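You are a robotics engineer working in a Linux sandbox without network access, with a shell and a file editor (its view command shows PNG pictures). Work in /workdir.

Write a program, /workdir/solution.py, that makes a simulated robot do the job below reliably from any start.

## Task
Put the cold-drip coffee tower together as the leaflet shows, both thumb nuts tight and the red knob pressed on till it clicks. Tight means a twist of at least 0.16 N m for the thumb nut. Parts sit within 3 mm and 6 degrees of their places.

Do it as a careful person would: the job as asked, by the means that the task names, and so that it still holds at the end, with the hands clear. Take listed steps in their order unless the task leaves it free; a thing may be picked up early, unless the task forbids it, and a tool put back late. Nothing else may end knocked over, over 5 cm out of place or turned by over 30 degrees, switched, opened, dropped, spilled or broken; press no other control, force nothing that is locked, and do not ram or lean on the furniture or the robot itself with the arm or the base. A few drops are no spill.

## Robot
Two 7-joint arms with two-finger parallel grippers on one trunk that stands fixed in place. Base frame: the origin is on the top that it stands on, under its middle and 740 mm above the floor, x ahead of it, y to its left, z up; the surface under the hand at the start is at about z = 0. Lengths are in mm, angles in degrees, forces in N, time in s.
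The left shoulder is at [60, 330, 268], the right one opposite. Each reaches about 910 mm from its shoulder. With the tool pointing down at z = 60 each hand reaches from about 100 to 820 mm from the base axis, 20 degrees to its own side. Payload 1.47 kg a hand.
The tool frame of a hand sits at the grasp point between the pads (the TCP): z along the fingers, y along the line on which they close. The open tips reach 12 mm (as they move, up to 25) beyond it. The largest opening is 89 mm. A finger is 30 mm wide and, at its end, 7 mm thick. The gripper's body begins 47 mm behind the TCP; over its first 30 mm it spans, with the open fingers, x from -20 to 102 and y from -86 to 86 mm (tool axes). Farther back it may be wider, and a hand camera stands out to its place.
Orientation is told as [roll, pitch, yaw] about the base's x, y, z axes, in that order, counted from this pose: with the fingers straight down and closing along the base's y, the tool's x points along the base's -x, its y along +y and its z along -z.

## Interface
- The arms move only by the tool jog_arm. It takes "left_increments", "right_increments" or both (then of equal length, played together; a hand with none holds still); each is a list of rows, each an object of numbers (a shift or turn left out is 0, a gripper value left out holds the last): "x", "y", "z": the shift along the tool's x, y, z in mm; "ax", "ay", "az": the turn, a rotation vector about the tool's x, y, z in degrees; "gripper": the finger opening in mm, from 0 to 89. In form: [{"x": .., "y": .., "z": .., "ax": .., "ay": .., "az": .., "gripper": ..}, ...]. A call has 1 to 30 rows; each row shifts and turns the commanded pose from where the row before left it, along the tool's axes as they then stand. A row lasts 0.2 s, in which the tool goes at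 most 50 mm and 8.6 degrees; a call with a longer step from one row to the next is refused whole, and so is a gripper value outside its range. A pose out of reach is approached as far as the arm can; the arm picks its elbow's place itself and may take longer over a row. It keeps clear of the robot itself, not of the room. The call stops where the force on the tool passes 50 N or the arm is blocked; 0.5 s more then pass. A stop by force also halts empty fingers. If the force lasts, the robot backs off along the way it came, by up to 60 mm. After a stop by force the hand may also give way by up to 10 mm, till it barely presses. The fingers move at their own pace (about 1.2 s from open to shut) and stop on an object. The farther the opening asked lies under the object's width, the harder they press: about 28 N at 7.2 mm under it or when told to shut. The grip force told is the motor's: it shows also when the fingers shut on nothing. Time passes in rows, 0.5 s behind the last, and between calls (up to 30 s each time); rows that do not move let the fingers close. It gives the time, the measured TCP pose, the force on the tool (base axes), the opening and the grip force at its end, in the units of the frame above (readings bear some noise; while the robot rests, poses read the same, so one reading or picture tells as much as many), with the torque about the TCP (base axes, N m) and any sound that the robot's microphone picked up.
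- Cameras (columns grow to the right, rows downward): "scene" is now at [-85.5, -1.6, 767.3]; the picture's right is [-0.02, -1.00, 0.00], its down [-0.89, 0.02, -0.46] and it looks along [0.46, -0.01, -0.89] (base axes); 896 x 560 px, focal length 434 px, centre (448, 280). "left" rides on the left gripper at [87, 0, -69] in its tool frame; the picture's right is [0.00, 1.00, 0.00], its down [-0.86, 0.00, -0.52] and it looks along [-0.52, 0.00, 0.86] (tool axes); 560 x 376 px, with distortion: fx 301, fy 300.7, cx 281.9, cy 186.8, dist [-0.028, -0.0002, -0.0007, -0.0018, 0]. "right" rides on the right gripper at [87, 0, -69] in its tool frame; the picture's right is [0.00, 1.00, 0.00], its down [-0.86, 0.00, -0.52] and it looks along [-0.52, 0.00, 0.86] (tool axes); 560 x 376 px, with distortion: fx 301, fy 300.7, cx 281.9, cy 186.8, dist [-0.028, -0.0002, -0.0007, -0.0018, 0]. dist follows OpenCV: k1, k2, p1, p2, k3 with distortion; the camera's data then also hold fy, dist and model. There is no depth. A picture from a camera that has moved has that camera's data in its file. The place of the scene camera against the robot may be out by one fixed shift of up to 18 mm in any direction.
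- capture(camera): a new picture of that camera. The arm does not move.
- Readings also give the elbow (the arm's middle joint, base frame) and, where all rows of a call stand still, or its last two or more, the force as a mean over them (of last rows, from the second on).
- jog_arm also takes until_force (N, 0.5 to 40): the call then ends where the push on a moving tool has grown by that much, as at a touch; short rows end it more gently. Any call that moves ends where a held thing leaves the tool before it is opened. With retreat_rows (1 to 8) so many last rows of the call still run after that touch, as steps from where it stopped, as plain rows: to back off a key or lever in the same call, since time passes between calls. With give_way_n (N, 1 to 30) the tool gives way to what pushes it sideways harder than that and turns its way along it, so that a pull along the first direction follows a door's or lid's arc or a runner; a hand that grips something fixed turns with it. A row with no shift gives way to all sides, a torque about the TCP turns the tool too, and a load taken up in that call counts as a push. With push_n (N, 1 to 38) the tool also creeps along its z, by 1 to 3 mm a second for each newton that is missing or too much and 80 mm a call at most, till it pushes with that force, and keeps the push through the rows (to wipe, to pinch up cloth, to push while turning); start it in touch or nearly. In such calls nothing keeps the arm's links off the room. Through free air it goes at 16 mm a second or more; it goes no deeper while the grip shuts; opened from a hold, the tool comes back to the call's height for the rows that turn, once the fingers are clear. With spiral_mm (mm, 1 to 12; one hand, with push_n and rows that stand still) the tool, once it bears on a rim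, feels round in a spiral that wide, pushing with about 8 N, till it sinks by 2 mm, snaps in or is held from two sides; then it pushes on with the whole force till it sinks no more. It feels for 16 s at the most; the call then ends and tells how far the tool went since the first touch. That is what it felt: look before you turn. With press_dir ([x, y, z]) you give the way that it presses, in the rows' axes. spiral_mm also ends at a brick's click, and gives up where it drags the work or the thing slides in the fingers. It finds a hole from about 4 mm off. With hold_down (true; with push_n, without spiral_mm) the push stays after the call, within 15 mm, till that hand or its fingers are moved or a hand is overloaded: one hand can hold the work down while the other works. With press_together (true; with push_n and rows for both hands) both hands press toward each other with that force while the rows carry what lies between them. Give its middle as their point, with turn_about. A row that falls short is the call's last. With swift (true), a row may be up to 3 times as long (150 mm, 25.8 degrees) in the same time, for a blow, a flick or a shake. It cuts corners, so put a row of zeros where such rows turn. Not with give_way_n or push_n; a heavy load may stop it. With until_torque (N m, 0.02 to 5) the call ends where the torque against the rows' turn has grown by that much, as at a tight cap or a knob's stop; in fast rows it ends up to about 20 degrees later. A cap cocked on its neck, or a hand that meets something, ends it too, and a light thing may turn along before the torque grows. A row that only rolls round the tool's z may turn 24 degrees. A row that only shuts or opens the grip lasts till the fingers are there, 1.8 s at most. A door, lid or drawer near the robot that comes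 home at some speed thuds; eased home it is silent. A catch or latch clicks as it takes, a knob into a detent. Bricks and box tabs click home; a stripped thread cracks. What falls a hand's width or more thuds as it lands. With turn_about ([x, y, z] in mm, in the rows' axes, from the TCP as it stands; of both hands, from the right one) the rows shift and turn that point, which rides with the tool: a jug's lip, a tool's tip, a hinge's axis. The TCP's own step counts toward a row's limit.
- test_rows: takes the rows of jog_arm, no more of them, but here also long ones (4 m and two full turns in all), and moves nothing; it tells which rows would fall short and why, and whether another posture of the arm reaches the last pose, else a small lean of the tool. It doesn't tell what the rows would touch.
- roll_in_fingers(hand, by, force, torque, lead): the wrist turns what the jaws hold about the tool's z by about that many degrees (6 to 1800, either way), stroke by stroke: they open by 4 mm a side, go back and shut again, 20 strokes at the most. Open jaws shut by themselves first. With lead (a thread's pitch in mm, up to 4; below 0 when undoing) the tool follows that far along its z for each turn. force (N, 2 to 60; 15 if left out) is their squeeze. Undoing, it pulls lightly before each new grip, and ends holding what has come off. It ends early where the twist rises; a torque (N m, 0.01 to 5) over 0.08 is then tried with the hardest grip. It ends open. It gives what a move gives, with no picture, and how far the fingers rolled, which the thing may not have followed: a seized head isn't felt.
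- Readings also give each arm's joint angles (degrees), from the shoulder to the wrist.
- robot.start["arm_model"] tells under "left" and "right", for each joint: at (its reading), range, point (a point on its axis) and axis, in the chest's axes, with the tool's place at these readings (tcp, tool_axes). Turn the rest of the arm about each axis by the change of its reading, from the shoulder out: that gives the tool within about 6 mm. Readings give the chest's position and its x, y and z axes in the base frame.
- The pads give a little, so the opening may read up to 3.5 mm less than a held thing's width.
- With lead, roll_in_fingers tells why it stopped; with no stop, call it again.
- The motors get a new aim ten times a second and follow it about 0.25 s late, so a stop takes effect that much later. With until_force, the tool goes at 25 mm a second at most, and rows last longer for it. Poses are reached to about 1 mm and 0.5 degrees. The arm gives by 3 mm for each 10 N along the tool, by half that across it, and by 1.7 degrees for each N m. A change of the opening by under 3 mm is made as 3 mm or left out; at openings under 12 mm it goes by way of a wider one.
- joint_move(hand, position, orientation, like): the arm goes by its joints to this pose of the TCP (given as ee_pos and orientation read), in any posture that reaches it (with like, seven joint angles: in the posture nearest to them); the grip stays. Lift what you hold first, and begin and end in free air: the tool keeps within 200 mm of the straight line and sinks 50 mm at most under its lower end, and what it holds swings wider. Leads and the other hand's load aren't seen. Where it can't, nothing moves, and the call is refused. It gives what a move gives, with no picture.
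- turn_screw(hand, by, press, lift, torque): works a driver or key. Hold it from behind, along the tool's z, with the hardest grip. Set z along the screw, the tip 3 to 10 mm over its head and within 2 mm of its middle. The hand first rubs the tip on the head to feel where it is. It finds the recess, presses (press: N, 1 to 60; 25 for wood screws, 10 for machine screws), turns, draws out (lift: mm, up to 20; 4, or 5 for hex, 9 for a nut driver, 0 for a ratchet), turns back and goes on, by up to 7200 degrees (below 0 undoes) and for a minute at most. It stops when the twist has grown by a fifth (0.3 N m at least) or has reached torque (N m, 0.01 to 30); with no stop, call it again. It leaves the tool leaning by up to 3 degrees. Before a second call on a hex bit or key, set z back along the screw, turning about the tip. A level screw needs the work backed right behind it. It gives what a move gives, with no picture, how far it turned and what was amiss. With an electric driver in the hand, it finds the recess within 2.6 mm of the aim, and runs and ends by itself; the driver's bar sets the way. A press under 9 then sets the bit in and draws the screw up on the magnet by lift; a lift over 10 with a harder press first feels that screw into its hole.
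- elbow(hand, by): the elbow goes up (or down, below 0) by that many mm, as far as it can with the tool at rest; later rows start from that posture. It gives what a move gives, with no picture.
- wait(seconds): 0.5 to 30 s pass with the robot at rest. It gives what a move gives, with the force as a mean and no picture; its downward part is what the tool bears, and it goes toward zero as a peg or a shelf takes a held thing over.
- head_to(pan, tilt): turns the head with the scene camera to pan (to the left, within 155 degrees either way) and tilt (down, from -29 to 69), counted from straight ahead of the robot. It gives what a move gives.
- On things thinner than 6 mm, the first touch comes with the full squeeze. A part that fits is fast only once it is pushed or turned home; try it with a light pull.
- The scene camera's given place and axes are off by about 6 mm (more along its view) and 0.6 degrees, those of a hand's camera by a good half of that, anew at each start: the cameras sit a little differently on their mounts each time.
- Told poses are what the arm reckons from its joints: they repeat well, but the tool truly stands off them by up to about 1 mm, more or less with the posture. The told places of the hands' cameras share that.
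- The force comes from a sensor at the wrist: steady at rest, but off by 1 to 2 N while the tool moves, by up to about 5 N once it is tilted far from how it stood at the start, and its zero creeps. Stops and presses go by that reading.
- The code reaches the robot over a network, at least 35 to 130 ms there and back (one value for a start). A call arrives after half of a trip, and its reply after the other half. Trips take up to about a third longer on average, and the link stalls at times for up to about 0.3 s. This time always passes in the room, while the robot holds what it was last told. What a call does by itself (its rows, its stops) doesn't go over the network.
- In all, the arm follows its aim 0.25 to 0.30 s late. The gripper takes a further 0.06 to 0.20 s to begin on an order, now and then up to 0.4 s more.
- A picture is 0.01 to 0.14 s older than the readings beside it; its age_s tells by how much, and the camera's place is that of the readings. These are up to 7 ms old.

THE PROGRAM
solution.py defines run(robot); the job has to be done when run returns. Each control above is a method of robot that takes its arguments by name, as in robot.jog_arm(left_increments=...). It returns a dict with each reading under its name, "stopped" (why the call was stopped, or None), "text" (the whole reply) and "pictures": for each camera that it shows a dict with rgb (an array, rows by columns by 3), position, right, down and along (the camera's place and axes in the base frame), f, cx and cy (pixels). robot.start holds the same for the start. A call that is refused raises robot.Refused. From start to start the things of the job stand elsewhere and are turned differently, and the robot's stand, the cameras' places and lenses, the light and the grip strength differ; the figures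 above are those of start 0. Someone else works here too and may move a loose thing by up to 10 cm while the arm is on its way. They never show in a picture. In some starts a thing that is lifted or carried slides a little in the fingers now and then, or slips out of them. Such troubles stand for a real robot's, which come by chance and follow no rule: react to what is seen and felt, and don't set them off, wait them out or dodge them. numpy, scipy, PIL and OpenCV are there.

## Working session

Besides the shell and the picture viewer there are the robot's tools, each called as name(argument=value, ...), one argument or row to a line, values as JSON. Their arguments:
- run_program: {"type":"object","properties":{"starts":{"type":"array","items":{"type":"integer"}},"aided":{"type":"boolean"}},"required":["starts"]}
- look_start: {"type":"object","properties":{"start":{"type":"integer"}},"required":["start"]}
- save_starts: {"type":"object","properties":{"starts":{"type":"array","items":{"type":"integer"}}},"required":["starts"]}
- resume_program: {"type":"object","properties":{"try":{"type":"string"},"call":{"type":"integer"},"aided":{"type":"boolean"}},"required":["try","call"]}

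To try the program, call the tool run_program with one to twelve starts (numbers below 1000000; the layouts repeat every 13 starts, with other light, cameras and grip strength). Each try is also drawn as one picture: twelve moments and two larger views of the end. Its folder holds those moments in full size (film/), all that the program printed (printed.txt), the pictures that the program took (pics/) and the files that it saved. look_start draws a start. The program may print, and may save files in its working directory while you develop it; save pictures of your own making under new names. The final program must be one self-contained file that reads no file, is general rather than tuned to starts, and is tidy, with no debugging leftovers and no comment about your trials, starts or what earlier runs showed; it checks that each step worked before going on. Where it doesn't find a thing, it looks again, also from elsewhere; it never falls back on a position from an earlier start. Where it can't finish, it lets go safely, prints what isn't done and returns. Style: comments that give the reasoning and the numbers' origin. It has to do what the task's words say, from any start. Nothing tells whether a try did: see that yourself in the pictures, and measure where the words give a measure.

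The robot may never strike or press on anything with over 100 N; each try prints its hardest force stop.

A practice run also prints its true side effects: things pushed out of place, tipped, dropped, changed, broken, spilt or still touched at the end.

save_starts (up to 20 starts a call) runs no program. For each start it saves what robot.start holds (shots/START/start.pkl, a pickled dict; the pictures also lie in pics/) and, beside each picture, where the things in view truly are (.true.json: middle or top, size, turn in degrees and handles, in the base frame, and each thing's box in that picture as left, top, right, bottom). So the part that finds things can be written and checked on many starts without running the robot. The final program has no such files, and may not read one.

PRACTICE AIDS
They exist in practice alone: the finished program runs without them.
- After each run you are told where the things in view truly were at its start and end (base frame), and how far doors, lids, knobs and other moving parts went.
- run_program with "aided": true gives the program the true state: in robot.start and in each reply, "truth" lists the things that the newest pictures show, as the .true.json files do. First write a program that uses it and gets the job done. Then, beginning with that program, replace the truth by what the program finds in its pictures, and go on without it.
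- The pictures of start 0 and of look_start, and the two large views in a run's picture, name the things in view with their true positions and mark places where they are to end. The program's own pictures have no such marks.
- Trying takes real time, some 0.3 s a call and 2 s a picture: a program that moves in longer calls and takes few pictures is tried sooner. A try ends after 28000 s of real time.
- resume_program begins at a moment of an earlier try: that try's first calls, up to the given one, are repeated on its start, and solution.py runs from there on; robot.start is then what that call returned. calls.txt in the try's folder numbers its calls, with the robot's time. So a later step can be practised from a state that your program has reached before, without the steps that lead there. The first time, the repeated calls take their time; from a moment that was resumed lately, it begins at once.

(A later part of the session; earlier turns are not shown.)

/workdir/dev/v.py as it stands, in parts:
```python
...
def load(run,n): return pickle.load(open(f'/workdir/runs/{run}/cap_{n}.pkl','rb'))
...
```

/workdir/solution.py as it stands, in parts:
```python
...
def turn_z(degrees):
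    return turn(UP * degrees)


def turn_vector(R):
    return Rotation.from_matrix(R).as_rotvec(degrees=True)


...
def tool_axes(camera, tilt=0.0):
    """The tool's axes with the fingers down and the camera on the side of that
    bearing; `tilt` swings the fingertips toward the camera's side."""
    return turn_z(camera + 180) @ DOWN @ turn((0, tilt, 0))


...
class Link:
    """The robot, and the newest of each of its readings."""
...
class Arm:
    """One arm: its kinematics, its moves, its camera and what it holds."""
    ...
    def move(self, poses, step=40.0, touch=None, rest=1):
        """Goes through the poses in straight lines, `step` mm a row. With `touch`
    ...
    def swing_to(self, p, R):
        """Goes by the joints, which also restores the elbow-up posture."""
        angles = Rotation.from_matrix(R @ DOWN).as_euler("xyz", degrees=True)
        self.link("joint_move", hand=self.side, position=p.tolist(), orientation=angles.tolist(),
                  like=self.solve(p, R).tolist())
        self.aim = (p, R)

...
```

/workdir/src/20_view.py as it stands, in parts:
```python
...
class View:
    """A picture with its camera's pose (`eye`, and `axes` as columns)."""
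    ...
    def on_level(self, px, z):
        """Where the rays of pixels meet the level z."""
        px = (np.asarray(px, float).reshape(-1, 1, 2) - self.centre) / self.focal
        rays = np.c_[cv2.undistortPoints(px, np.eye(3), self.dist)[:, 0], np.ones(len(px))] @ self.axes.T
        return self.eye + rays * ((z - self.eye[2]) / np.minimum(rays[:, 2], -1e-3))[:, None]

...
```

View /workdir/tmp/a.png

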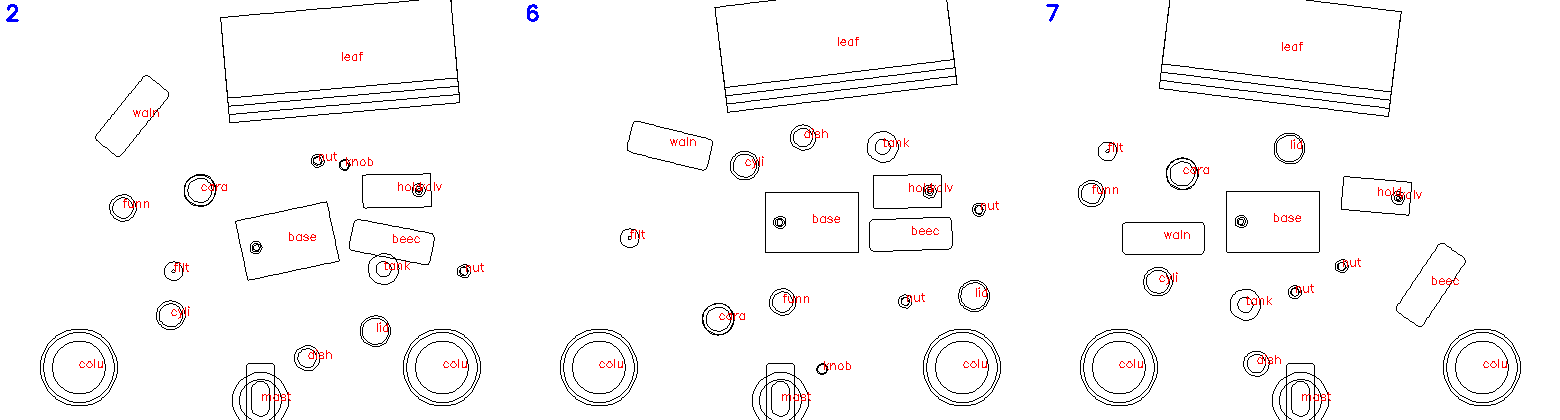

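run_program(
  starts=[13,16,26],
  aided=true,
)

```text
start 13: the program ran to its end; ended at 101 s after 53 calls; force stops 0; side effects: none; picture: runs/009_start13/film.png
truly, at the start (base frame, mm): tower base middle [350.0, 20.0, 109.0], turned -1.0 degrees; glass carafe middle [299.0, 352.0, 31.0], turned 104.0 degrees; drip funnel middle [331.0, -118.0, 9.0], turned -163.0 degrees; walnut shelf middle [419.0, 277.0, 5.0], turned -105.0 degrees; grounds cylinder middle [365.0, 130.0, 29.0], turned -6.0 degrees; stemmed filter middle [88.0, 128.0, 36.0], turned -76.0 degrees; spreader dish middle [197.0, -19.0, 8.0], turned -46.0 degrees; beech shelf middle [294.0, -271.0, 5.0], turned -128.0 degrees; water tank middle [201.0, -282.0, 39.0], turned -125.0 degrees; drip valve middle [416.0, -207.0, 60.0], turned -115.0 degrees; tank lid middle [171.0, -132.0, 8.0], turned 64.0 degrees; thumb nut middle [152.0, 199.0, 9.0], turned 23.0 degrees; thumb nut middle [527.0, -265.0, 9.0], turned -122.0 degrees; valve knob middle [275.0, 144.0, 8.0], turned -122.0 degrees; draining holder middle [433.0, -171.0, 16.0], turned -115.0 degrees; leaflet middle [655.0, 76.0, 133.0], turned -100.0 degrees
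truly, at the end (base frame, mm): tower base middle [350.0, 20.0, 109.0], turned -1.0 degrees; glass carafe middle [367.0, 382.0, 31.0], turned 104.0 degrees; drip funnel middle [331.0, -118.0, 9.0], turned -163.0 degrees; walnut shelf middle [419.0, 277.0, 5.0], turned -105.0 degrees; grounds cylinder middle [365.0, 130.0, 29.0], turned -6.0 degrees; stemmed filter middle [88.0, 128.0, 36.0], turned -76.0 degrees; spreader dish middle [197.0, -19.0, 8.0], turned -46.0 degrees; beech shelf middle [294.0, -271.0, 5.0], turned -128.0 degrees; water tank middle [201.0, -282.0, 39.0], turned -125.0 degrees; drip valve middle [416.0, -207.0, 60.0], turned -115.0 degrees; tank lid middle [171.0, -132.0, 8.0], turned 64.0 degrees; thumb nut middle [152.0, 199.0, 9.0], turned 23.0 degrees; thumb nut middle [527.0, -265.0, 9.0], turned -122.0 degrees; valve knob middle [275.0, 144.0, 8.0], turned -122.0 degrees; leaflet middle [655.0, 76.0, 133.0], turned -100.0 degrees
~~~~~^^
  File "solution.py", line 1000, in run
    grasp, direct = self.pick(step, thing)
                    ~~~~~~~~~^^^^^^^^^^^^^
  File "solution.py", line 890, in pick
    raise Trouble(f"the fingers didn't close on the {thing.kind}")
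<run_path>.Trouble: the fingers didn't close on the carafe

start 16: the program ran to its end; ended at 300 s after 154 calls; force stops 0; side effects: none; picture: runs/009_start16/film.png
truly, at the start (base frame, mm): tower base middle [500.0, 71.0, 109.0], turned 55.0 degrees; glass carafe middle [317.0, 186.0, 31.0], turned -153.0 degrees; drip funnel middle [625.0, -135.0, 9.0], turned 82.0 degrees; walnut shelf middle [265.0, -24.0, 5.0], turned -3.0 degrees; grounds cylinder middle [151.0, 60.0, 29.0], turned -113.0 degrees; stemmed filter middle [278.0, -247.0, 36.0], turned 18.0 degrees; spreader dish middle [257.0, 96.0, 8.0], turned 149.0 degrees; beech shelf middle [492.0, -144.0, 5.0], turned -161.0 degrees; water tank middle [777.0, 20.0, 39.0], turned 75.0 degrees; drip valve middle [714.0, 137.0, 60.0], turned -5.0 degrees; tank lid middle [715.0, -79.0, 8.0], turned 116.0 degrees; thumb nut middle [631.0, 6.0, 9.0], turned -94.0 degrees; thumb nut middle [294.0, -113.0, 9.0], turned -120.0 degrees; valve knob middle [618.0, -78.0, 8.0], turned 83.0 degrees; leaflet middle [431.0, 357.0, 133.0], turned -3.0 degrees; draining holder middle [675.0, 140.0, 16.0], turned -5.0 degrees
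truly, at the end (base frame, mm): tower base middle [500.0, 71.0, 109.0], turned 55.0 degrees; glass carafe middle [500.0, 70.0, 47.0], turned -103.0 degrees; drip funnel middle [501.0, 70.0, 80.0], turned 147.0 degrees; walnut shelf middle [500.0, 71.0, 123.0], turned -125.0 degrees; grounds cylinder middle [154.0, 61.0, 29.0], turned -112.0 degrees; stemmed filter middle [278.0, -247.0, 36.0], turned 18.0 degrees; spreader dish middle [257.0, 96.0, 8.0], turned 149.0 degrees; beech shelf middle [492.0, -144.0, 5.0], turned -161.0 degrees; water tank middle [777.0, 20.0, 39.0], turned 75.0 degrees; drip valve middle [714.0, 137.0, 60.0], turned -5.0 degrees; tank lid middle [715.0, -79.0, 8.0], turned 116.0 degrees; thumb nut middle [631.0, 6.0, 9.0], turned -94.0 degrees; thumb nut middle [294.0, -113.0, 9.0], turned -120.0 degrees; valve knob middle [618.0, -78.0, 8.0], turned 83.0 degrees; leaflet middle [431.0, 357.0, 133.0], turned -3.0 degrees
              ~~~~~~~~~^^^^^^^^^^^^^
  File "solution.py", line 896, in pick
    arm.go(way[1:], step=15)
    ~~~~~~^^^^^^^^^^^^^^^^^^
  File "solution.py", line 612, in go
    raise Trouble(f"the {self.side} hand met something on its way")
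<run_path>.Trouble: the left hand met something on its way

start 26: the program ran to its end; ended at 465 s after 253 calls; force stops 0; side effects: tower shelf high is still touched; picture: runs/009_start26/film.png
truly, at the start (base frame, mm): tower base middle [350.0, 20.0, 109.0], turned -1.0 degrees; glass carafe middle [299.0, 352.0, 31.0], turned 104.0 degrees; drip funnel middle [331.0, -119.0, 9.0], turned -163.0 degrees; walnut shelf middle [419.0, 277.0, 5.0], turned -105.0 degrees; grounds cylinder middle [365.0, 130.0, 29.0], turned -6.0 degrees; stemmed filter middle [88.0, 128.0, 36.0], turned -76.0 degrees; spreader dish middle [197.0, -19.0, 8.0], turned -46.0 degrees; beech shelf middle [294.0, -271.0, 5.0], turned -128.0 degrees; water tank middle [200.0, -283.0, 39.0], turned -125.0 degrees; drip valve middle [416.0, -207.0, 60.0], turned -115.0 degrees; tank lid middle [171.0, -132.0, 8.0], turned 64.0 degrees; thumb nut middle [152.0, 199.0, 9.0], turned 23.0 degrees; thumb nut middle [527.0, -265.0, 9.0], turned -122.0 degrees; valve knob middle [275.0, 144.0, 8.0], turned -122.0 degrees; draining holder middle [433.0, -171.0, 16.0], turned -115.0 degrees; leaflet middle [655.0, 76.0, 133.0], turned -100.0 degrees
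truly, at the end (base frame, mm): tower base middle [350.0, 20.0, 109.0], turned -1.0 degrees; glass carafe middle [351.0, 21.0, 47.0], turned 67.0 degrees; drip funnel middle [352.0, 21.0, 80.0], turned -73.0 degrees; walnut shelf middle [350.0, 20.0, 123.0], turned 179.0 degrees; grounds cylinder middle [351.0, 20.0, 127.0], turned -16.0 degrees; stemmed filter middle [352.0, 19.0, 138.0], turned -24.0 degrees; spreader dish middle [351.0, 19.0, 158.0], turned -41.0 degrees; beech shelf middle [293.0, -271.0, 88.0], turned -128.0 degrees; water tank middle [200.0, -283.0, 39.0], turned -125.0 degrees; drip valve middle [416.0, -207.0, 60.0], turned -115.0 degrees; tank lid middle [171.0, -132.0, 8.0], turned 64.0 degrees; thumb nut middle [152.0, 199.0, 9.0], turned 23.0 degrees; thumb nut middle [527.0, -265.0, 9.0], turned -122.0 degrees; valve knob middle [275.0, 144.0, 8.0], turned -122.0 degrees; draining holder middle [433.0, -171.0, 16.0], turned -115.0 degrees
^^^^^^^^^^^^^^^^^^^^^^^^^^^^
  File "solution.py", line 946, in place
    self.travel(arm, p + high * UP, R)
    ~~~~~~~~~~~^^^^^^^^^^^^^^^^^^^^^^^
  File "solution.py", line 761, in travel
    raise Trouble(f"the {arm.side} hand has no clear way")
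<run_path>.Trouble: the left hand has no clear way
```

```bash
cd /workdir; grep -v "^  File\|^    " runs/009_start26/log.txt | cut -c1-230 | head -120; grep -v line runs/009_start16/log.txt | tail -22 | head -12| cut -c1-200; tail -3 runs/009_start16/wire.txt | cut -c1-700
```

```text
40 #6 calibrated left [-1.12  2.83 -4.22 -0.03 -0.07  0.49  0.16] 0.85 [350.31  21.89  -0.08] -0.84
74 #12 calibrated right [-4.41  2.05 -2.5   0.15 -0.15  0.02  0.21] 0.83 [347.86  20.54  -0.13] -0.87
86 #12 plan carafe left [10.  0. 78.] 9.05 True
95 #13 hover 0.44 [299.69 353.05   0.1 ] 104.00
104 #14 held 0.38 [-1.23 -0.78 46.12] 57.60
107 #14 place [330.   0.  70.] 2.82
114 #15 measure 0.75 [350.32  21.71  -0.08] -1.14 onto 0 [0. 0. 0.] held 0.40 [-0.64 -0.03 -0.25]
128 #16 measure 0.57 [349.9   21.69   0.73] -0.96 onto 0 [0. 0. 0.] held 0.41 [ 0.29 -0.12 -0.22]
131 #16   line [-0.38  0.29] [ 0.07  0.09 -0.1 ] 11.50
132 #16   line [0.72 0.19] [ 0.07  0.09 -0.1 ] 10.00
133 #16   line [-0.38  0.19] [ 0.04 -0.36 -0.1 ] 8.50
134 #16   line [ 0.82 -0.61] [ 0.07  0.09 -0.1 ] 7.00
136 #16   line [-0.58 -0.31] [ 0.07  0.09 -0.1 ] 7.00
137 #16   line [-0.68 -0.21] [ 0.07  0.09 -0.1 ] 7.00
138 #16   line [ 0.52 -0.11] [-0.12 -0.04  0.1 ] 7.00
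139 #16   line [ 0.52 -0.21] [-0.12 -0.04  0.1 ] 7.00
144 #16 down True [ 0.78 -0.39 -1.66] [-0.2  0.7 -0.2] [-0.05  0.02 -0.01]
150 #17 check 0.35 [-0.1   0.73  0.24] [ 0.72  0.28 16.59]
150 #17 plan funnel left [300.   0.  68.] 9.47 True
159 #18 hover 0.94 [ 331.59 -116.79   -0.08] -163.00
167 #19 held 0.85 [-1.56 -1.53 32.71] 47.20
169 #19 place [30.  0. 60.] 5.84
176 #20 measure 0.75 [350.34  21.79   0.53] -0.81 onto 0 [0. 0. 0.] held 0.93 [1.75 0.92 0.24]
186 #21 measure 0.78 [350.13  21.5    1.21] -0.62 onto 0.42 [-0.01  0.56  0.01] held 0.96 [-0.14  0.16  0.05]
190 #21   line [ 0.02 -0.42] [ 0.05 -0.32 -0.1 ] 14.50
191 #21   line [ 0.12 -0.52] [ 0.05 -0.32 -0.1 ] 13.00
192 #21   line [0.32 0.48] [ 0.11  0.18 -0.1 ] 11.50
193 #21   line [ 0.42 -0.52] [ 0.02  0.13 -0.1 ] 10.00
195 #21   line [-0.18  1.08] [-0.45 -0.26  0.  ] 10.00
196 #21   line [ 0.32 -0.32] [ 0.06  0.26 -0.  ] 10.00
197 #21   line [ 0.32 -0.32] [ 0.11  0.18 -0.  ] 10.00
198 #21   line [-0.98 -0.42] [ 0.05 -0.32  0.  ] 10.00
204 #21 down True [ 0.18 -0.88 -3.71] [-0.1  0.1  0. ] [0.01 0.   0.  ]
209 #22 check 0.88 [ 0.71  0.87 -0.09] [ 1.76  0.78 69.2 ]
209 #22 plan walnut left [75.  0. 78.] 8.79 True
216 #23 hover 0.87 [419.04 277.99  -0.22] -104.92
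225 #24 held 0.65 [-1.7   0.34 24.1 ] 58.00
228 #24 place [-0.62  0.   70.  ] 4.53
234 #25 measure 0.77 [350.33  21.79   1.12] -0.90 onto 0 [0. 0. 0.] held 0.68 [-0.8  -1.41 -0.24]
239 #26 measure 0.76 [350.17  21.7    0.63] -0.90 onto 0 [0. 0. 0.] held 0.70 [-0.27  0.06  0.03]
241 #26   line [0.44 0.11] [-0.08  0.32 -0.04] 84.00
242 #26   line [0.44 0.31] [-0.09 -0.17 -0.04] 82.50
243 #26   line [-0.66  0.31] [-0.09 -0.17 -0.04] 81.00
245 #26   line [0.44 0.31] [-0.08  0.32 -0.04] 79.50
246 #26   line [-0.16  0.11] [-0.09 -0.17 -0.04] 79.50
249 #26 down True [ 0.06 -0.11 76.2 ] [-0.4  0.4 -0.1] [-0.03 -0.05  0.02]
258 #26 spiral t: 258.3 | left_ee_pos: [350.5, 20.4, 141.8] | left_orientation: [0.2, -0.2, 179.0] | left_force: [-0.2, 0.7, 0.4] | left_mean force: [-0.52, 0.33, 2.15] | left_wrist_torque: [-0.02, -0.08, 0.04] | left_grip_width: 
260 #26 down True [-3.04 -0.41 -1.8 ] [-0.7  0.3  0.1] [ 0.   -0.12  0.02]
264 #27 check 0.88 [ 1.61  0.29 -0.41] [ -1.07  -0.18 116.78]
264 #27 plan cylinder left [320.   0.  62.] 9.65 True
272 #28 hover 0.91 [365.14 131.5   -0.16] -6.00
281 #29 held 0.73 [-1.   -1.63 66.85] 41.20
284 #29 place [310.   0.  54.] 9.95
288 #30 measure 0.84 [350.03  21.94   0.5 ] -0.91 onto 0 [0. 0. 0.] held 0.78 [-0.04  0.21  0.08]
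296 #31 measure 0.77 [349.89  22.     0.39] -0.87 onto 0.66 [0.74 0.33 0.03] held 0.77 [-0.05  0.31 -0.01]
298 #31   line [-0.52 -0.5 ] [ 0.21 -0.    0.1 ] 37.50
299 #31   line [ 0.58 -0.4 ] [-0.29 -0.03  0.1 ] 36.00
301 #31   line [-0.42  0.5 ] [-0.29 -0.03  0.1 ] 34.50
302 #31   line [-0.42 -0.2 ] [ 0.21 -0.    0.1 ] 33.00
303 #31   line [0.88 0.1 ] [ 0.21 -0.    0.1 ] 33.00
304 #31   line [-0.42 -0.4 ] [-0.01 -0.06 -0.2 ] 33.00
306 #31   line [0.68 0.9 ] [-0.01 -0.06 -0.2 ] 33.00
307 #31   line [-0.32 -0.5 ] [-0.01 -0.06 -0.2 ] 33.00
315 #31 down True [ 0.52 -0.1  -1.71] [-0.5  0.4  0.2] [-0.02 -0.05  0.01]
320 #32 check 0.76 [ 0.59 -0.   -0.26] [ 0.75  0.13 97.03]
320 #32 plan filter left [280. -15.  26.] 8.93 True
334 #33 hover 0.88 [ 88.63 131.29  -0.03] -76.00
343 #34 held 0.89 [14.62 -0.61 82.07] 6.00
346 #34 place [330. -15.  18.] 9.77
354 #35 measure 0.74 [350.12  21.96   0.27] -0.86 onto 0 [0. 0. 0.] held 0.79 [ 0.96 -0.38 -0.09]
360 #36 measure 0.76 [350.13  22.01   0.39] -0.96 onto 0.73 [-0.75 -0.06  0.02] held 0.88 [ 0.52 -0.47 -0.04]
362 #36   line [ 0.15 -1.21] [ 0.2  -0.01  0.2 ] 63.50
363 #36   line [-0.05 -0.41] [ 0.2  -0.01  0.2 ] 62.00
364 #36   line [-0.15  0.29] [-0.02 -0.   -0.05] 60.50
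366 #36   line [-0.25 -0.21] [-0.02 -0.   -0.05] 59.00
367 #36   line [ 0.15 -0.21] [-0.02 -0.   -0.05] 59.00
378 #36 down True [ 0.85 -0.19  0.26] [-0.2  0.6 -0.4] [-0.09 -0.02  0.02]
383 #37 check 0.85 [ 0.88 -0.81 -0.15] [  1.82  -1.02 101.11]
383 #37 plan dish left [310.   0.  66.] 9.57 True
392 #38 hover 0.68 [197.58 -17.05   0.02] -46.00
400 #39 held 0.84 [ 0.24 -1.6  30.88] 45.60
403 #39 place [310.   0.  58.] 9.94
411 #40 measure 0.83 [350.25  21.74   0.31] -1.03 onto 0 [0. 0. 0.] held 0.81 [-0.52  0.26 -0.05]
417 #41 measure 0.76 [349.89  21.91   0.49] -0.87 onto 0.94 [-0.25  0.7   0.02] held 0.75 [-0.08  0.23 -0.05]
418 #41   line [-0.46 -0.3 ] [-0.18 -0.16 -0.1 ] 29.50
420 #41   line [0.74 0.5 ] [-0.18 -0.16 -0.  ] 28.00
421 #41   line [-0.36 -0.5 ] [-0.18 -0.16 -0.1 ] 26.50
422 #41   line [0.04 0.4 ] [ 0.29  0.36 -0.1 ] 25.00
423 #41   line [0.14 0.4 ] [-0.1 -0.1  0.5] 25.00
425 #41   line [0.14 0.4 ] [-0.1 -0.1 -0.1] 25.00
426 #41   line [0.14 0.4 ] [-0.1 -0.1 -0.1] 25.00
427 #41   line [ 0.14 -1.  ] [ 0.37  0.43 -0.1 ] 25.00
434 #41 down True [-0.04 -0.3  -1.38] [-0.3  0.4 -0.1] [-0.05 -0.03  0.  ]
438 #42 check 0.90 [ 0.58  0.07 -0.39] [  1.99  -0.48 149.23]
438 #42 plan beech left [-128.    0.   78.] 8.22 True
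452 #43 hover 0.91 [ 294.89 -269.58   -0.1 ] -127.94
462 #44 held 0.96 [-0.39  0.33 24.12] 58.00
465 #44 place [-0.87  0.   70.  ] 9.47
Traceback (most recent call last):
<run_path>.Trouble: the left hand has no clear way
465 #44 END cpu 45.09
230 #23 hover 0.87 [263.8  -23.92  -0.19] -2.69
239 #24 held 0.71 [ 0.18  0.01 23.52] 58.10
242 #24 place [235.17   0.    70.  ] 3.73
249 #25 measure 0.64 [499.89  70.43   0.66] 55.36 onto 0 [0. 0. 0.] held 0.64 [0.11 0.85 0.06]
254 #26 measure 0.70 [499.7   70.47   0.53] 55.15 onto 0 [0. 0. 0.] held 0.63 [ 0.32 -0.09  0.04]
277 #26 down True [ 0.92  1.29 -1.34] [0.  0.1 0.4] [-0.03 -0.02  0.01]
282 #27 check 0.82 [-0.5  -0.79 -0.8 ] [  0.7    0.17 116.87]
282 #27 plan cylinder left [290.   0.  62.] 9.31 True
290 #28 hover 0.87 [150.22  60.2   -0.15] -113.00
298 #29 held 0.72 [ 0.6   0.57 66.02] 42.20
Traceback (most recent call last):
wait {'seconds': 0.5} -> t: 298.5 | left_ee_pos: [149.4, 60.9, 66.0] | left_orientation: [0.1, 0.0, 109.9] | left_force: [0.4, 0.1, 0.4] | left_mean force: [0.34, 0.02, 0.35] | left_wrist_torque: [0.03, 0.04, 0.01] | left_grip_width: 42.2 | left_gripper_force: 24.8 | left_joint angles: [4.4, -52.0, 75.5, 160.5, 63.0, 59.1, -43.6] | left_elbow: [-166.1, 296.0, 458.9] | right_ee_pos: [290.1, -329.4, 540.3] | right_orientation: [0.1, -0.1, -179.9] | right_force: [0.0, 0.1, -0.1] | right_mean force: [-0.06, 0.12, -0.08] | right_wrist_torque: [-0.01, 0.02, -0.01] | right_grip_width: 88.8 | right_gripper_force: 0.0 | right_joint angles: [0.1, -30.3, 0.1, 90.0, 0.0, 120.4, 0.0] | right_elbow: [-42.
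capture {'camera': 'left'} -> taken
jog_arm {'left_increments': 8} -> t: 300.3 | left_ee_pos: [149.9, 61.2, 117.6] | left_orientation: [0.1, 0.2, 109.9] | left_force: [0.0, 0.1, 0.1] | left_wrist_torque: [0.0, 0.01, 0.0] | left_grip_width: 31.8 | left_gripper_force: 0.1 | left_joint angles: [8.6, -57.1, 63.4, 158.3, 53.9, 68.6, -40.7] | left_elbow: [-178.0, 318.9, 447.0] | right_ee_pos: [290.1, -329.4, 540.3] | right_orientation: [0.1, -0.1, -179.9] | right_force: [0.0, 0.1, -0.1] | right_wrist_torque: [0.0, 0.02, -0.01] | right_grip_width: 88.8 | right_gripper_force: 0.2 | right_joint angles: [0.1, -30.3, 0.1, 90.0, 0.0, 120.4, 0.0] | right_elbow: [-42.0, -330.0, 548.0] | left joints allow a turn about the tool's z of: [220.0
```

```bash
cd /workdir; python3 - <<'E'
import re
for run in ('009_start16','009_start26'):
  prev=None
  for l in open(f'runs/{run}/wire.txt'):
    m=re.search(r'^(\w+).*?t: ([\d.]+).*?left_ee_pos: (\[.*?\]).*?left_joint angles: (\[.*?\]).*?left_elbow: (\[.*?\])',l)
    if m:
        q=eval(m[4])
        if prev is None or abs(q[2]-prev)>14: print(m[1][:5],m[2],[round(v) for v in eval(m[3])],[round(v) for v in q],[round(v) for v in eval(m[5])]); prev=q[2]
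E
grep -n "spiral" runs/009_start26/wire.txt | cut -c1-120; grep -c . runs/009_start26/wire.txt
cat > tmp/exp.py <<'E'
def run(robot):
    f=open('log.txt','w'); link=Link(robot); arm=Arm(link,'left')
    arm.swing_to(np.array([380.,150,330]),tool_axes(-20)); arm.move([(np.array([380.,150,330]),tool_axes(-20))],rest=3)
    def rec(tag): 
        p,R=arm.pose; f.write('%s aim %s pos %s tw %s\n'%(tag,np.round(arm.aim[0],2),p,np.round(turn_vector(R@tool_axes(-20).T),2)))
    rec('0')
    for ax,name in ((0,'x'),(1,'y')):
        for k in range(14):
            arm.move([(arm.aim[0]+np.eye(3)[ax]*.2,arm.aim[1])],rest=2); rec(name)
    for k in range(10):
        p,R=arm.aim
        arm.move([(p+(5,5,5),R),(p+(5,5,5),R),(p+(.2,.2,0),R)],rest=2); rec('away')
    for k in range(10):
        p,R=arm.aim
        arm.move([(p+(5,5,5),R)],rest=2); arm.move([(p+(.2,.2,0),R)],rest=2); rec('away2')
    for k in range(10):
        arm.move([(arm.aim[0]+(.2,.2,-4),arm.aim[1])],rest=2,step=1.5); rec('down')
    for k in range(8):
        arm.move([(arm.aim[0],turn_z(.15)@arm.aim[1])],rest=2); rec('yaw')
    for k in range(8):
        p,R=arm.aim
        arm.move([(p,turn_z(3)@R)],rest=2); arm.move([(p,turn_z(.15)@R)],rest=2); rec('yaw2')
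    r=link('elbow',hand='left',by=-120); f.write(r['text']+'\n')
    r=link('elbow',hand='left',by=300); f.write(r['text']+'\n')
    f.close()
E
cat src/*.py tmp/exp.py > solution.py
```

```text
jog_a 1.4 [424, 184, 400] [39, -16, -14, 104, -4, 91, -155] [45, 359, 564]
joint 6.7 [289, 330, 540] [-1, -31, 1, 90, 0, 120, -1] [-44, 327, 547]
jog_a 47.4 [290, 331, 540] [39, -34, -18, 90, -11, 122, 18] [-23, 418, 540]
joint 49.0 [290, 330, 540] [0, -31, 0, 90, 0, 120, 0] [-44, 330, 547]
jog_a 96.6 [317, 186, 130] [14, -28, 16, 159, 10, 48, -9] [-32, 337, 551]
jog_a 171.1 [633, -87, 103] [6, 54, 35, 72, 1, 50, -74] [318, 271, 403]
jog_a 228.1 [265, -24, 107] [-30, -26, 89, 138, 36, 49, 30] [-24, 220, 531]
jog_a 236.5 [264, -24, 23] [-52, -31, 115, 139, 49, 38, 22] [-8, 168, 509]
jog_a 241.5 [264, -24, 106] [-30, -26, 89, 138, 36, 48, 31] [-24, 221, 532]
jog_a 247.9 [500, 70, 258] [-20, 12, 55, 103, -10, 70, -87] [158, 319, 549]
jog_a 296.0 [149, 61, 66] [4, -52, 76, 160, 63, 59, -44] [-166, 296, 459]
jog_a 1.2 [367, 134, 400] [62, -22, -22, 109, -8, 92, -139] [46, 397, 558]
joint 6.3 [290, 330, 540] [0, -30, 0, 90, 0, 120, 0] [-44, 330, 547]
jog_a 26.7 [349, 20, 270] [27, -11, 18, 121, 3, 70, -43] [48, 318, 565]
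jog_a 47.8 [291, 331, 539] [20, -31, -9, 90, -6, 121, 8] [-38, 374, 546]
jog_a 101.4 [300, 354, 46] [12, -24, -24, 174, -19, 30, 17] [-8, 366, 555]
jog_a 112.9 [349, 20, 280] [39, -10, 7, 119, 2, 71, 16] [55, 326, 566]
jog_a 331.6 [93, 102, 163] [57, -34, 23, 154, 12, 73, -10] [-25, 421, 538]
jog_a 352.7 [357, 19, 318] [35, 3, 9, 97, 3, 94, 14] [109, 285, 558]
jog_a 388.8 [198, -18, 114] [43, -8, 25, 146, 6, 42, 13] [47, 311, 565]
jog_a 408.7 [352, 21, 264] [37, -10, 9, 121, 2, 68, -5] [56, 323, 566]
jog_a 447.9 [273, -219, 242] [48, 25, 26, 84, -11, 74, -52] [154, 189, 513]
141:jog_arm {'left_increments': 5, 'push_n': 8, 'spiral_mm': 3, 'press_dir': [0.005651931782028587, -0.00320165134235401
253
```

run_program(
  starts=[13],
  aided=true,
)

```text
start 13: the program ran to its end; ended at 130 s after 96 calls; force stops 0; side effects: none; picture: runs/010_start13/film.png
truly, at the start (base frame, mm): tower base middle [350.0, 20.0, 109.0], turned -1.0 degrees; glass carafe middle [299.0, 352.0, 31.0], turned 104.0 degrees; drip funnel middle [331.0, -118.0, 9.0], turned -163.0 degrees; walnut shelf middle [419.0, 277.0, 5.0], turned -105.0 degrees; grounds cylinder middle [365.0, 130.0, 29.0], turned -6.0 degrees; stemmed filter middle [88.0, 128.0, 36.0], turned -76.0 degrees; spreader dish middle [197.0, -19.0, 8.0], turned -46.0 degrees; beech shelf middle [294.0, -271.0, 5.0], turned -128.0 degrees; water tank middle [201.0, -282.0, 39.0], turned -125.0 degrees; drip valve middle [416.0, -207.0, 60.0], turned -115.0 degrees; tank lid middle [171.0, -132.0, 8.0], turned 64.0 degrees; thumb nut middle [152.0, 199.0, 9.0], turned 23.0 degrees; thumb nut middle [527.0, -265.0, 9.0], turned -122.0 degrees; valve knob middle [275.0, 144.0, 8.0],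 turned -122.0 degrees; draining holder middle [433.0, -171.0, 16.0], turned -115.0 degrees; leaflet middle [655.0, 76.0, 133.0], turned -100.0 degrees
truly, at the end (base frame, mm): tower base middle [350.0, 20.0, 109.0], turned -1.0 degrees; glass carafe middle [299.0, 352.0, 31.0], turned 104.0 degrees; drip funnel middle [331.0, -118.0, 9.0], turned -163.0 degrees; walnut shelf middle [419.0, 277.0, 5.0], turned -105.0 degrees; grounds cylinder middle [365.0, 130.0, 29.0], turned -6.0 degrees; stemmed filter middle [88.0, 128.0, 36.0], turned -76.0 degrees; spreader dish middle [197.0, -19.0, 8.0], turned -46.0 degrees; beech shelf middle [294.0, -271.0, 5.0], turned -128.0 degrees; water tank middle [201.0, -282.0, 39.0], turned -125.0 degrees; drip valve middle [416.0, -207.0, 60.0], turned -115.0 degrees; tank lid middle [171.0, -132.0, 8.0], turned 64.0 degrees; thumb nut middle [152.0, 199.0, 9.0], turned 23.0 degrees; thumb nut middle [527.0, -265.0, 9.0], turned -122.0 degrees; valve knob middle [275.0, 144.0, 8.0], turned -122.0 degrees; leaflet middle [655.0, 76.0, 133.0], turned -100.0 degrees; draining holder middle [433.0, -171.0, 16.0], turned -115.0 degrees
```

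```bash
cd /workdir; cut -c1-420 runs/010_start13/log.txt | grep -v "^right_"; grep "spiral" runs/009_start26/wire.txt | cut -c700-; sed -i 's/\[:900\]/[:2000]/' dev/hook.py
```

```text
0 aim [380. 150. 330.] pos [379.9 149.9 330. ] tw [-0.09  0.03  0.  ]
x aim [380.2 150.  330. ] pos [379.9 149.9 330. ] tw [-0.09  0.03  0.  ]
x aim [380.4 150.  330. ] pos [379.9 149.9 330. ] tw [-0.09  0.03  0.  ]
x aim [380.6 150.  330. ] pos [380.8 149.6 330. ] tw [-0.09  0.03  0.  ]
x aim [380.8 150.  330. ] pos [380.8 149.6 330. ] tw [-0.09  0.03  0.  ]
x aim [381. 150. 330.] pos [380.8 149.6 330. ] tw [-0.09  0.03  0.  ]
x aim [381.2 150.  330. ] pos [380.8 149.6 330. ] tw [-0.09  0.03  0.  ]
x aim [381.4 150.  330. ] pos [382.  149.6 329.8] tw [-0.09  0.03  0.  ]
x aim [381.6 150.  330. ] pos [381.9 149.6 329.8] tw [-0.09  0.03  0.  ]
x aim [381.8 150.  330. ] pos [381.9 149.7 329.8] tw [-0.09  0.03  0.  ]
x aim [382. 150. 330.] pos [381.9 149.6 329.8] tw [-0.09  0.03  0.  ]
x aim [382.2 150.  330. ] pos [382.9 150.7 329.8] tw [-0.09  0.03  0.  ]
x aim [382.4 150.  330. ] pos [382.9 150.7 329.8] tw [-0.09  0.03  0.  ]
x aim [382.6 150.  330. ] pos [382.9 150.7 329.8] tw [-0.09  0.03  0.  ]
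x aim [382.8 150.  330. ] pos [382.9 150.7 329.8] tw [-0.09  0.03  0.  ]
y aim [382.8 150.2 330. ] pos [382.9 150.7 329.8] tw [-0.09  0.03  0.  ]
y aim [382.8 150.4 330. ] pos [382.9 150.7 329.8] tw [-0.09  0.03  0.  ]
y aim [382.8 150.6 330. ] pos [382.9 150.7 329.8] tw [-0.09  0.03  0.  ]
y aim [382.8 150.8 330. ] pos [382.9 150.7 329.8] tw [-0.09  0.03  0.  ]
y aim [382.8 151.  330. ] pos [382.9 151.7 329.9] tw [-0.09  0.03  0.  ]
y aim [382.8 151.2 330. ] pos [382.9 151.7 329.9] tw [-0.09  0.03  0.  ]
y aim [382.8 151.4 330. ] pos [382.9 151.7 329.9] tw [-0.09  0.03  0.  ]
y aim [382.8 151.6 330. ] pos [382.9 151.7 329.9] tw [-0.09  0.03  0.  ]
y aim [382.8 151.8 330. ] pos [382.9 152.6 330. ] tw [-0.09  0.03  0.  ]
y aim [382.8 152.  330. ] pos [382.9 152.6 330. ] tw [-0.09  0.03  0.  ]
y aim [382.8 152.2 330. ] pos [382.9 152.6 330. ] tw [-0.09  0.03  0.  ]
y aim [382.8 152.4 330. ] pos [382.9 152.6 330. ] tw [-0.09  0.03  0.  ]
y aim [382.8 152.6 330. ] pos [382.9 152.6 330. ] tw [-0.09  0.03  0.  ]
y aim [382.8 152.8 330. ] pos [382.9 153.6 329.7] tw [-0.09  0.03  0.  ]
away aim [383. 153. 330.] pos [383.  153.7 329.8] tw [-0.09  0.03  0.  ]
away aim [383.2 153.2 330. ] pos [383.  153.8 329.6] tw [-0.09  0.03  0.  ]
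away aim [383.4 153.4 330. ] pos [382.5 153.8 330. ] tw [-0.09  0.03  0.  ]
away aim [383.6 153.6 330. ] pos [383.8 154.  330.2] tw [-0.09  0.03  0.  ]
away aim [383.8 153.8 330. ] pos [383.6 154.8 329.9] tw [-0.09  0.03  0.  ]
away aim [384. 154. 330.] pos [383.9 155.  329.9] tw [-0.09  0.03  0.  ]
away aim [384.2 154.2 330. ] pos [384. 155. 330.] tw [-0.09  0.03  0.  ]
away aim [384.4 154.4 330. ] pos [383.9 154.7 329.8] tw [-0.09  0.03  0.  ]
away aim [384.6 154.6 330. ] pos [384.3 155.2 330.5] tw [-0.09  0.03  0.  ]
away aim [384.8 154.8 330. ] pos [384.5 155.5 330.4] tw [-0.09  0.03  0.  ]
away2 aim [385. 155. 330.] pos [384.2 155.4 329.8] tw [-0.09  0.03  0.  ]
away2 aim [385.2 155.2 330. ] pos [384.  155.4 330.3] tw [-0.09  0.03  0.  ]
away2 aim [385.4 155.4 330. ] pos [384.9 155.5 330.1] tw [-0.09  0.03  0.  ]
away2 aim [385.6 155.6 330. ] pos [384.7 155.4 329.6] tw [-0.09  0.03  0.  ]
away2 aim [385.8 155.8 330. ] pos [385.2 155.8 329.8] tw [-0.09  0.03  0.  ]
away2 aim [386. 156. 330.] pos [385.2 155.9 329.9] tw [-0.09  0.03  0.  ]
away2 aim [386.2 156.2 330. ] pos [385.6 156.3 329.6] tw [-0.09  0.03  0.  ]
away2 aim [386.4 156.4 330. ] pos [385.3 156.2 330.3] tw [-0.09  0.03  0.  ]
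away2 aim [386.6 156.6 330. ] pos [385.7 156.8 330.1] tw [-0.09  0.03  0.  ]
away2 aim [386.8 156.8 330. ] pos [385.9 156.2 330.3] tw [-0.09  0.03  0.  ]
down aim [387. 157. 326.] pos [385.8 157.3 326. ] tw [-0.09  0.03  0.  ]
down aim [387.2 157.2 322. ] pos [385.8 157.3 321.8] tw [-0.09  0.03  0.  ]
down aim [387.4 157.4 318. ] pos [386.  157.3 318.7] tw [-0.09  0.03  0.  ]
down aim [387.6 157.6 314. ] pos [386.2 157.2 314.4] tw [-0.09  0.03  0.  ]
down aim [387.8 157.8 310. ] pos [386.2 158.1 310.8] tw [-0.09  0.03  0.  ]
down aim [388. 158. 306.] pos [386.3 158.1 306.4] tw [-0.09  0.03  0.  ]
down aim [388.2 158.2 302. ] pos [386.3 158.7 302.8] tw [-0.09  0.03  0.  ]
down aim [388.4 158.4 298. ] pos [386.2 158.7 299. ] tw [-0.09  0.03  0.  ]
down aim [388.6 158.6 294. ] pos [386.8 159.  295. ] tw [-0.09  0.03  0.  ]
down aim [388.8 158.8 290. ] pos [387.  159.5 291.3] tw [-0.09  0.03  0.  ]
yaw aim [388.8 158.8 290. ] pos [387.  159.5 291.3] tw [-0.09  0.03  0.  ]
yaw aim [388.8 158.8 290. ] pos [387.  159.5 291.3] tw [-0.09  0.03  0.  ]
yaw aim [388.8 158.8 290. ] pos [387.  159.5 291.2] tw [-0.09  0.03  0.5 ]
yaw aim [388.8 158.8 290. ] pos [387.  159.5 291.3] tw [-0.09  0.03  0.5 ]
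yaw aim [388.8 158.8 290. ] pos [387.  159.6 291.2] tw [-0.09  0.03  0.5 ]
yaw aim [388.8 158.8 290. ] pos [387.  159.5 291.2] tw [-0.09  0.03  1.  ]
yaw aim [388.8 158.8 290. ] pos [387.  159.5 291.2] tw [-0.09  0.03  1.  ]
yaw aim [388.8 158.8 290. ] pos [387.  159.5 291.2] tw [-0.09  0.03  1.  ]
yaw2 aim [388.8 158.8 290. ] pos [387.  159.5 291.1] tw [-0.09  0.03  1.6 ]
yaw2 aim [388.8 158.8 290. ] pos [387.  159.5 291. ] tw [-0.09  0.03  1.6 ]
yaw2 aim [388.8 158.8 290. ] pos [387.  159.5 290.9] tw [-0.09  0.03  1.6 ]
yaw2 aim [388.8 158.8 290. ] pos [387.1 159.5 290.8] tw [-0.09  0.03  2.  ]
yaw2 aim [388.8 158.8 290. ] pos [387.1 159.4 290.6] tw [-0.09  0.03  2.  ]
yaw2 aim [388.8 158.8 290. ] pos [387.2 159.1 291.4] tw [-0.09  0.03  1.9 ]
yaw2 aim [388.8 158.8 290. ] pos [387.2 159.2 291.1] tw [-0.09  0.03  2.3 ]
yaw2 aim [388.8 158.8 290. ] pos [387.2 159.2 291. ] tw [-0.09  0.03  2.5 ]
t: 128.6
left_ee_pos: [387.5, 159.5, 290.6]
left_orientation: [0.0, 0.2, 162.5]
left_force: [0.2, 0.2, 0.1]
left_wrist_torque: [-0.03, 0.02, 0.0]
left_grip_width: 88.8
left_gripper_force: 0.2
left_joint angles: [115.9, -61.1, -55.8, 123.4, -47.2, 98.2, 54.2]
left_elbow: [205.0, 529.1, 434.8]
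chest position: [0.0, -0.0, 268.0]
chest axes: [[1.0, -0.0001, 0.0], [0.0001, 1.0, 0.0], [0.0, 0.0, 1.0]]
head pan, tilt: [-4.1, 61.9]
t: 130.2
left_ee_pos: [387.2, 159.0, 290.9]
left_orientation: [0.0, 0.0, 162.5]
left_force: [0.1, 0.0, 0.2]
left_wrist_torque: [-0.01, 0.01, 0.0]
left_grip_width: 88.8
left_gripper_force: 0.1
left_joint angles: [65.3, -25.5, -31.3, 127.3, -13.4, 75.3, 22.4]
left_elbow: [48.9, 418.8, 552.3]
left hand out of reach, approached as far as the arm can: row 1
chest position: [0.0, -0.0, 268.0]
chest axes: [[1.0, 0.0, 0.0], [0.0, 1.0, 0.0], [0.0, 0.0, 1.0]]
head pan, tilt: [-4.1, 61.9]
h: 88.8 | right_gripper_force: 0.1 | right_joint angles: [-0.5, -30.5, 0.1, 90.2, 0.3, 120.1, -0.2] | right_elbow: [-43.8, -329.0, 547.0] | left joints allow a turn about the tool's z of: [220.0, -130.0] | the left tool went since the first touch: [-3.6, 0.1, -78.1] | chest position: [-0.1, 0.0, 267.9] | chest axes: [[1.0, 0.0, 0.0], [0.0, 1.
```

```bash
cd /workdir; python3 - <<'E'
exec(open('/workdir/dev/v.py').read())
from scipy.spatial import ConvexHull
for s in (13,16,17,18,20,23):
    v=View(load(f'008_start{s}','park')['pictures']['scene'])
    m=cv2.morphologyEx((v.odds['table']>.6).astype(np.uint8),cv2.MORPH_OPEN,np.ones((7,7)))
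    n,lab,st,_=cv2.connectedComponentsWithStats(m)
    k=1+st[1:,4].argmax(); print(sorted(st[1:,4])[::-1][:5])
    px=np.argwhere(lab==k)[::7,::-1]; P=v.on_level(px,0)[:,:2]
    h=P[ConvexHull(P).vertices]; print(s,cv2.approxPolyDP(h.astype(np.float32),15,True)[:,0].round().tolist())
ims=[load('008_start16',n)['pictures']['left']['rgb'] for n in ('left_park','left_0','left_mast')]
cv2.imwrite('tmp/a.png',np.hstack(ims)[:,:,::-1])
E
```

```text
[np.int32(110346), np.int32(4474), np.int32(543), np.int32(473), np.int32(369)]
13 [[201.0, 714.0], [-50.0, 322.0], [-73.0, 244.0], [-71.0, -93.0], [-20.0, -323.0], [196.0, -729.0], [835.0, -739.0], [849.0, 714.0]]
[np.int32(128192), np.int32(752), np.int32(191), np.int32(189), np.int32(184)]
16 [[-214.0, 513.0], [-214.0, -398.0], [1200.0, -389.0], [1205.0, 433.0], [1181.0, 503.0]]
[np.int32(132435), np.int32(443), np.int32(337), np.int32(273), np.int32(137)]
17 [[-131.0, -666.0], [780.0, -648.0], [776.0, 790.0], [165.0, 796.0], [-109.0, 634.0], [-143.0, 485.0]]
[np.int32(139876), np.int32(4560), np.int32(251), np.int32(93), np.int32(63)]
18 [[146.0, 903.0], [-90.0, 603.0], [-82.0, -286.0], [250.0, -531.0], [818.0, -524.0], [808.0, 906.0]]
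[np.int32(181154), np.int32(11115), np.int32(213)]
20 [[860.0, -673.0], [871.0, 789.0], [212.0, 789.0], [-49.0, 717.0], [-65.0, -282.0], [226.0, -673.0]]
[np.int32(214978), np.int32(284)]
23 [[-71.0, -603.0], [836.0, -613.0], [852.0, 845.0], [303.0, 844.0], [-65.0, 675.0]]
```

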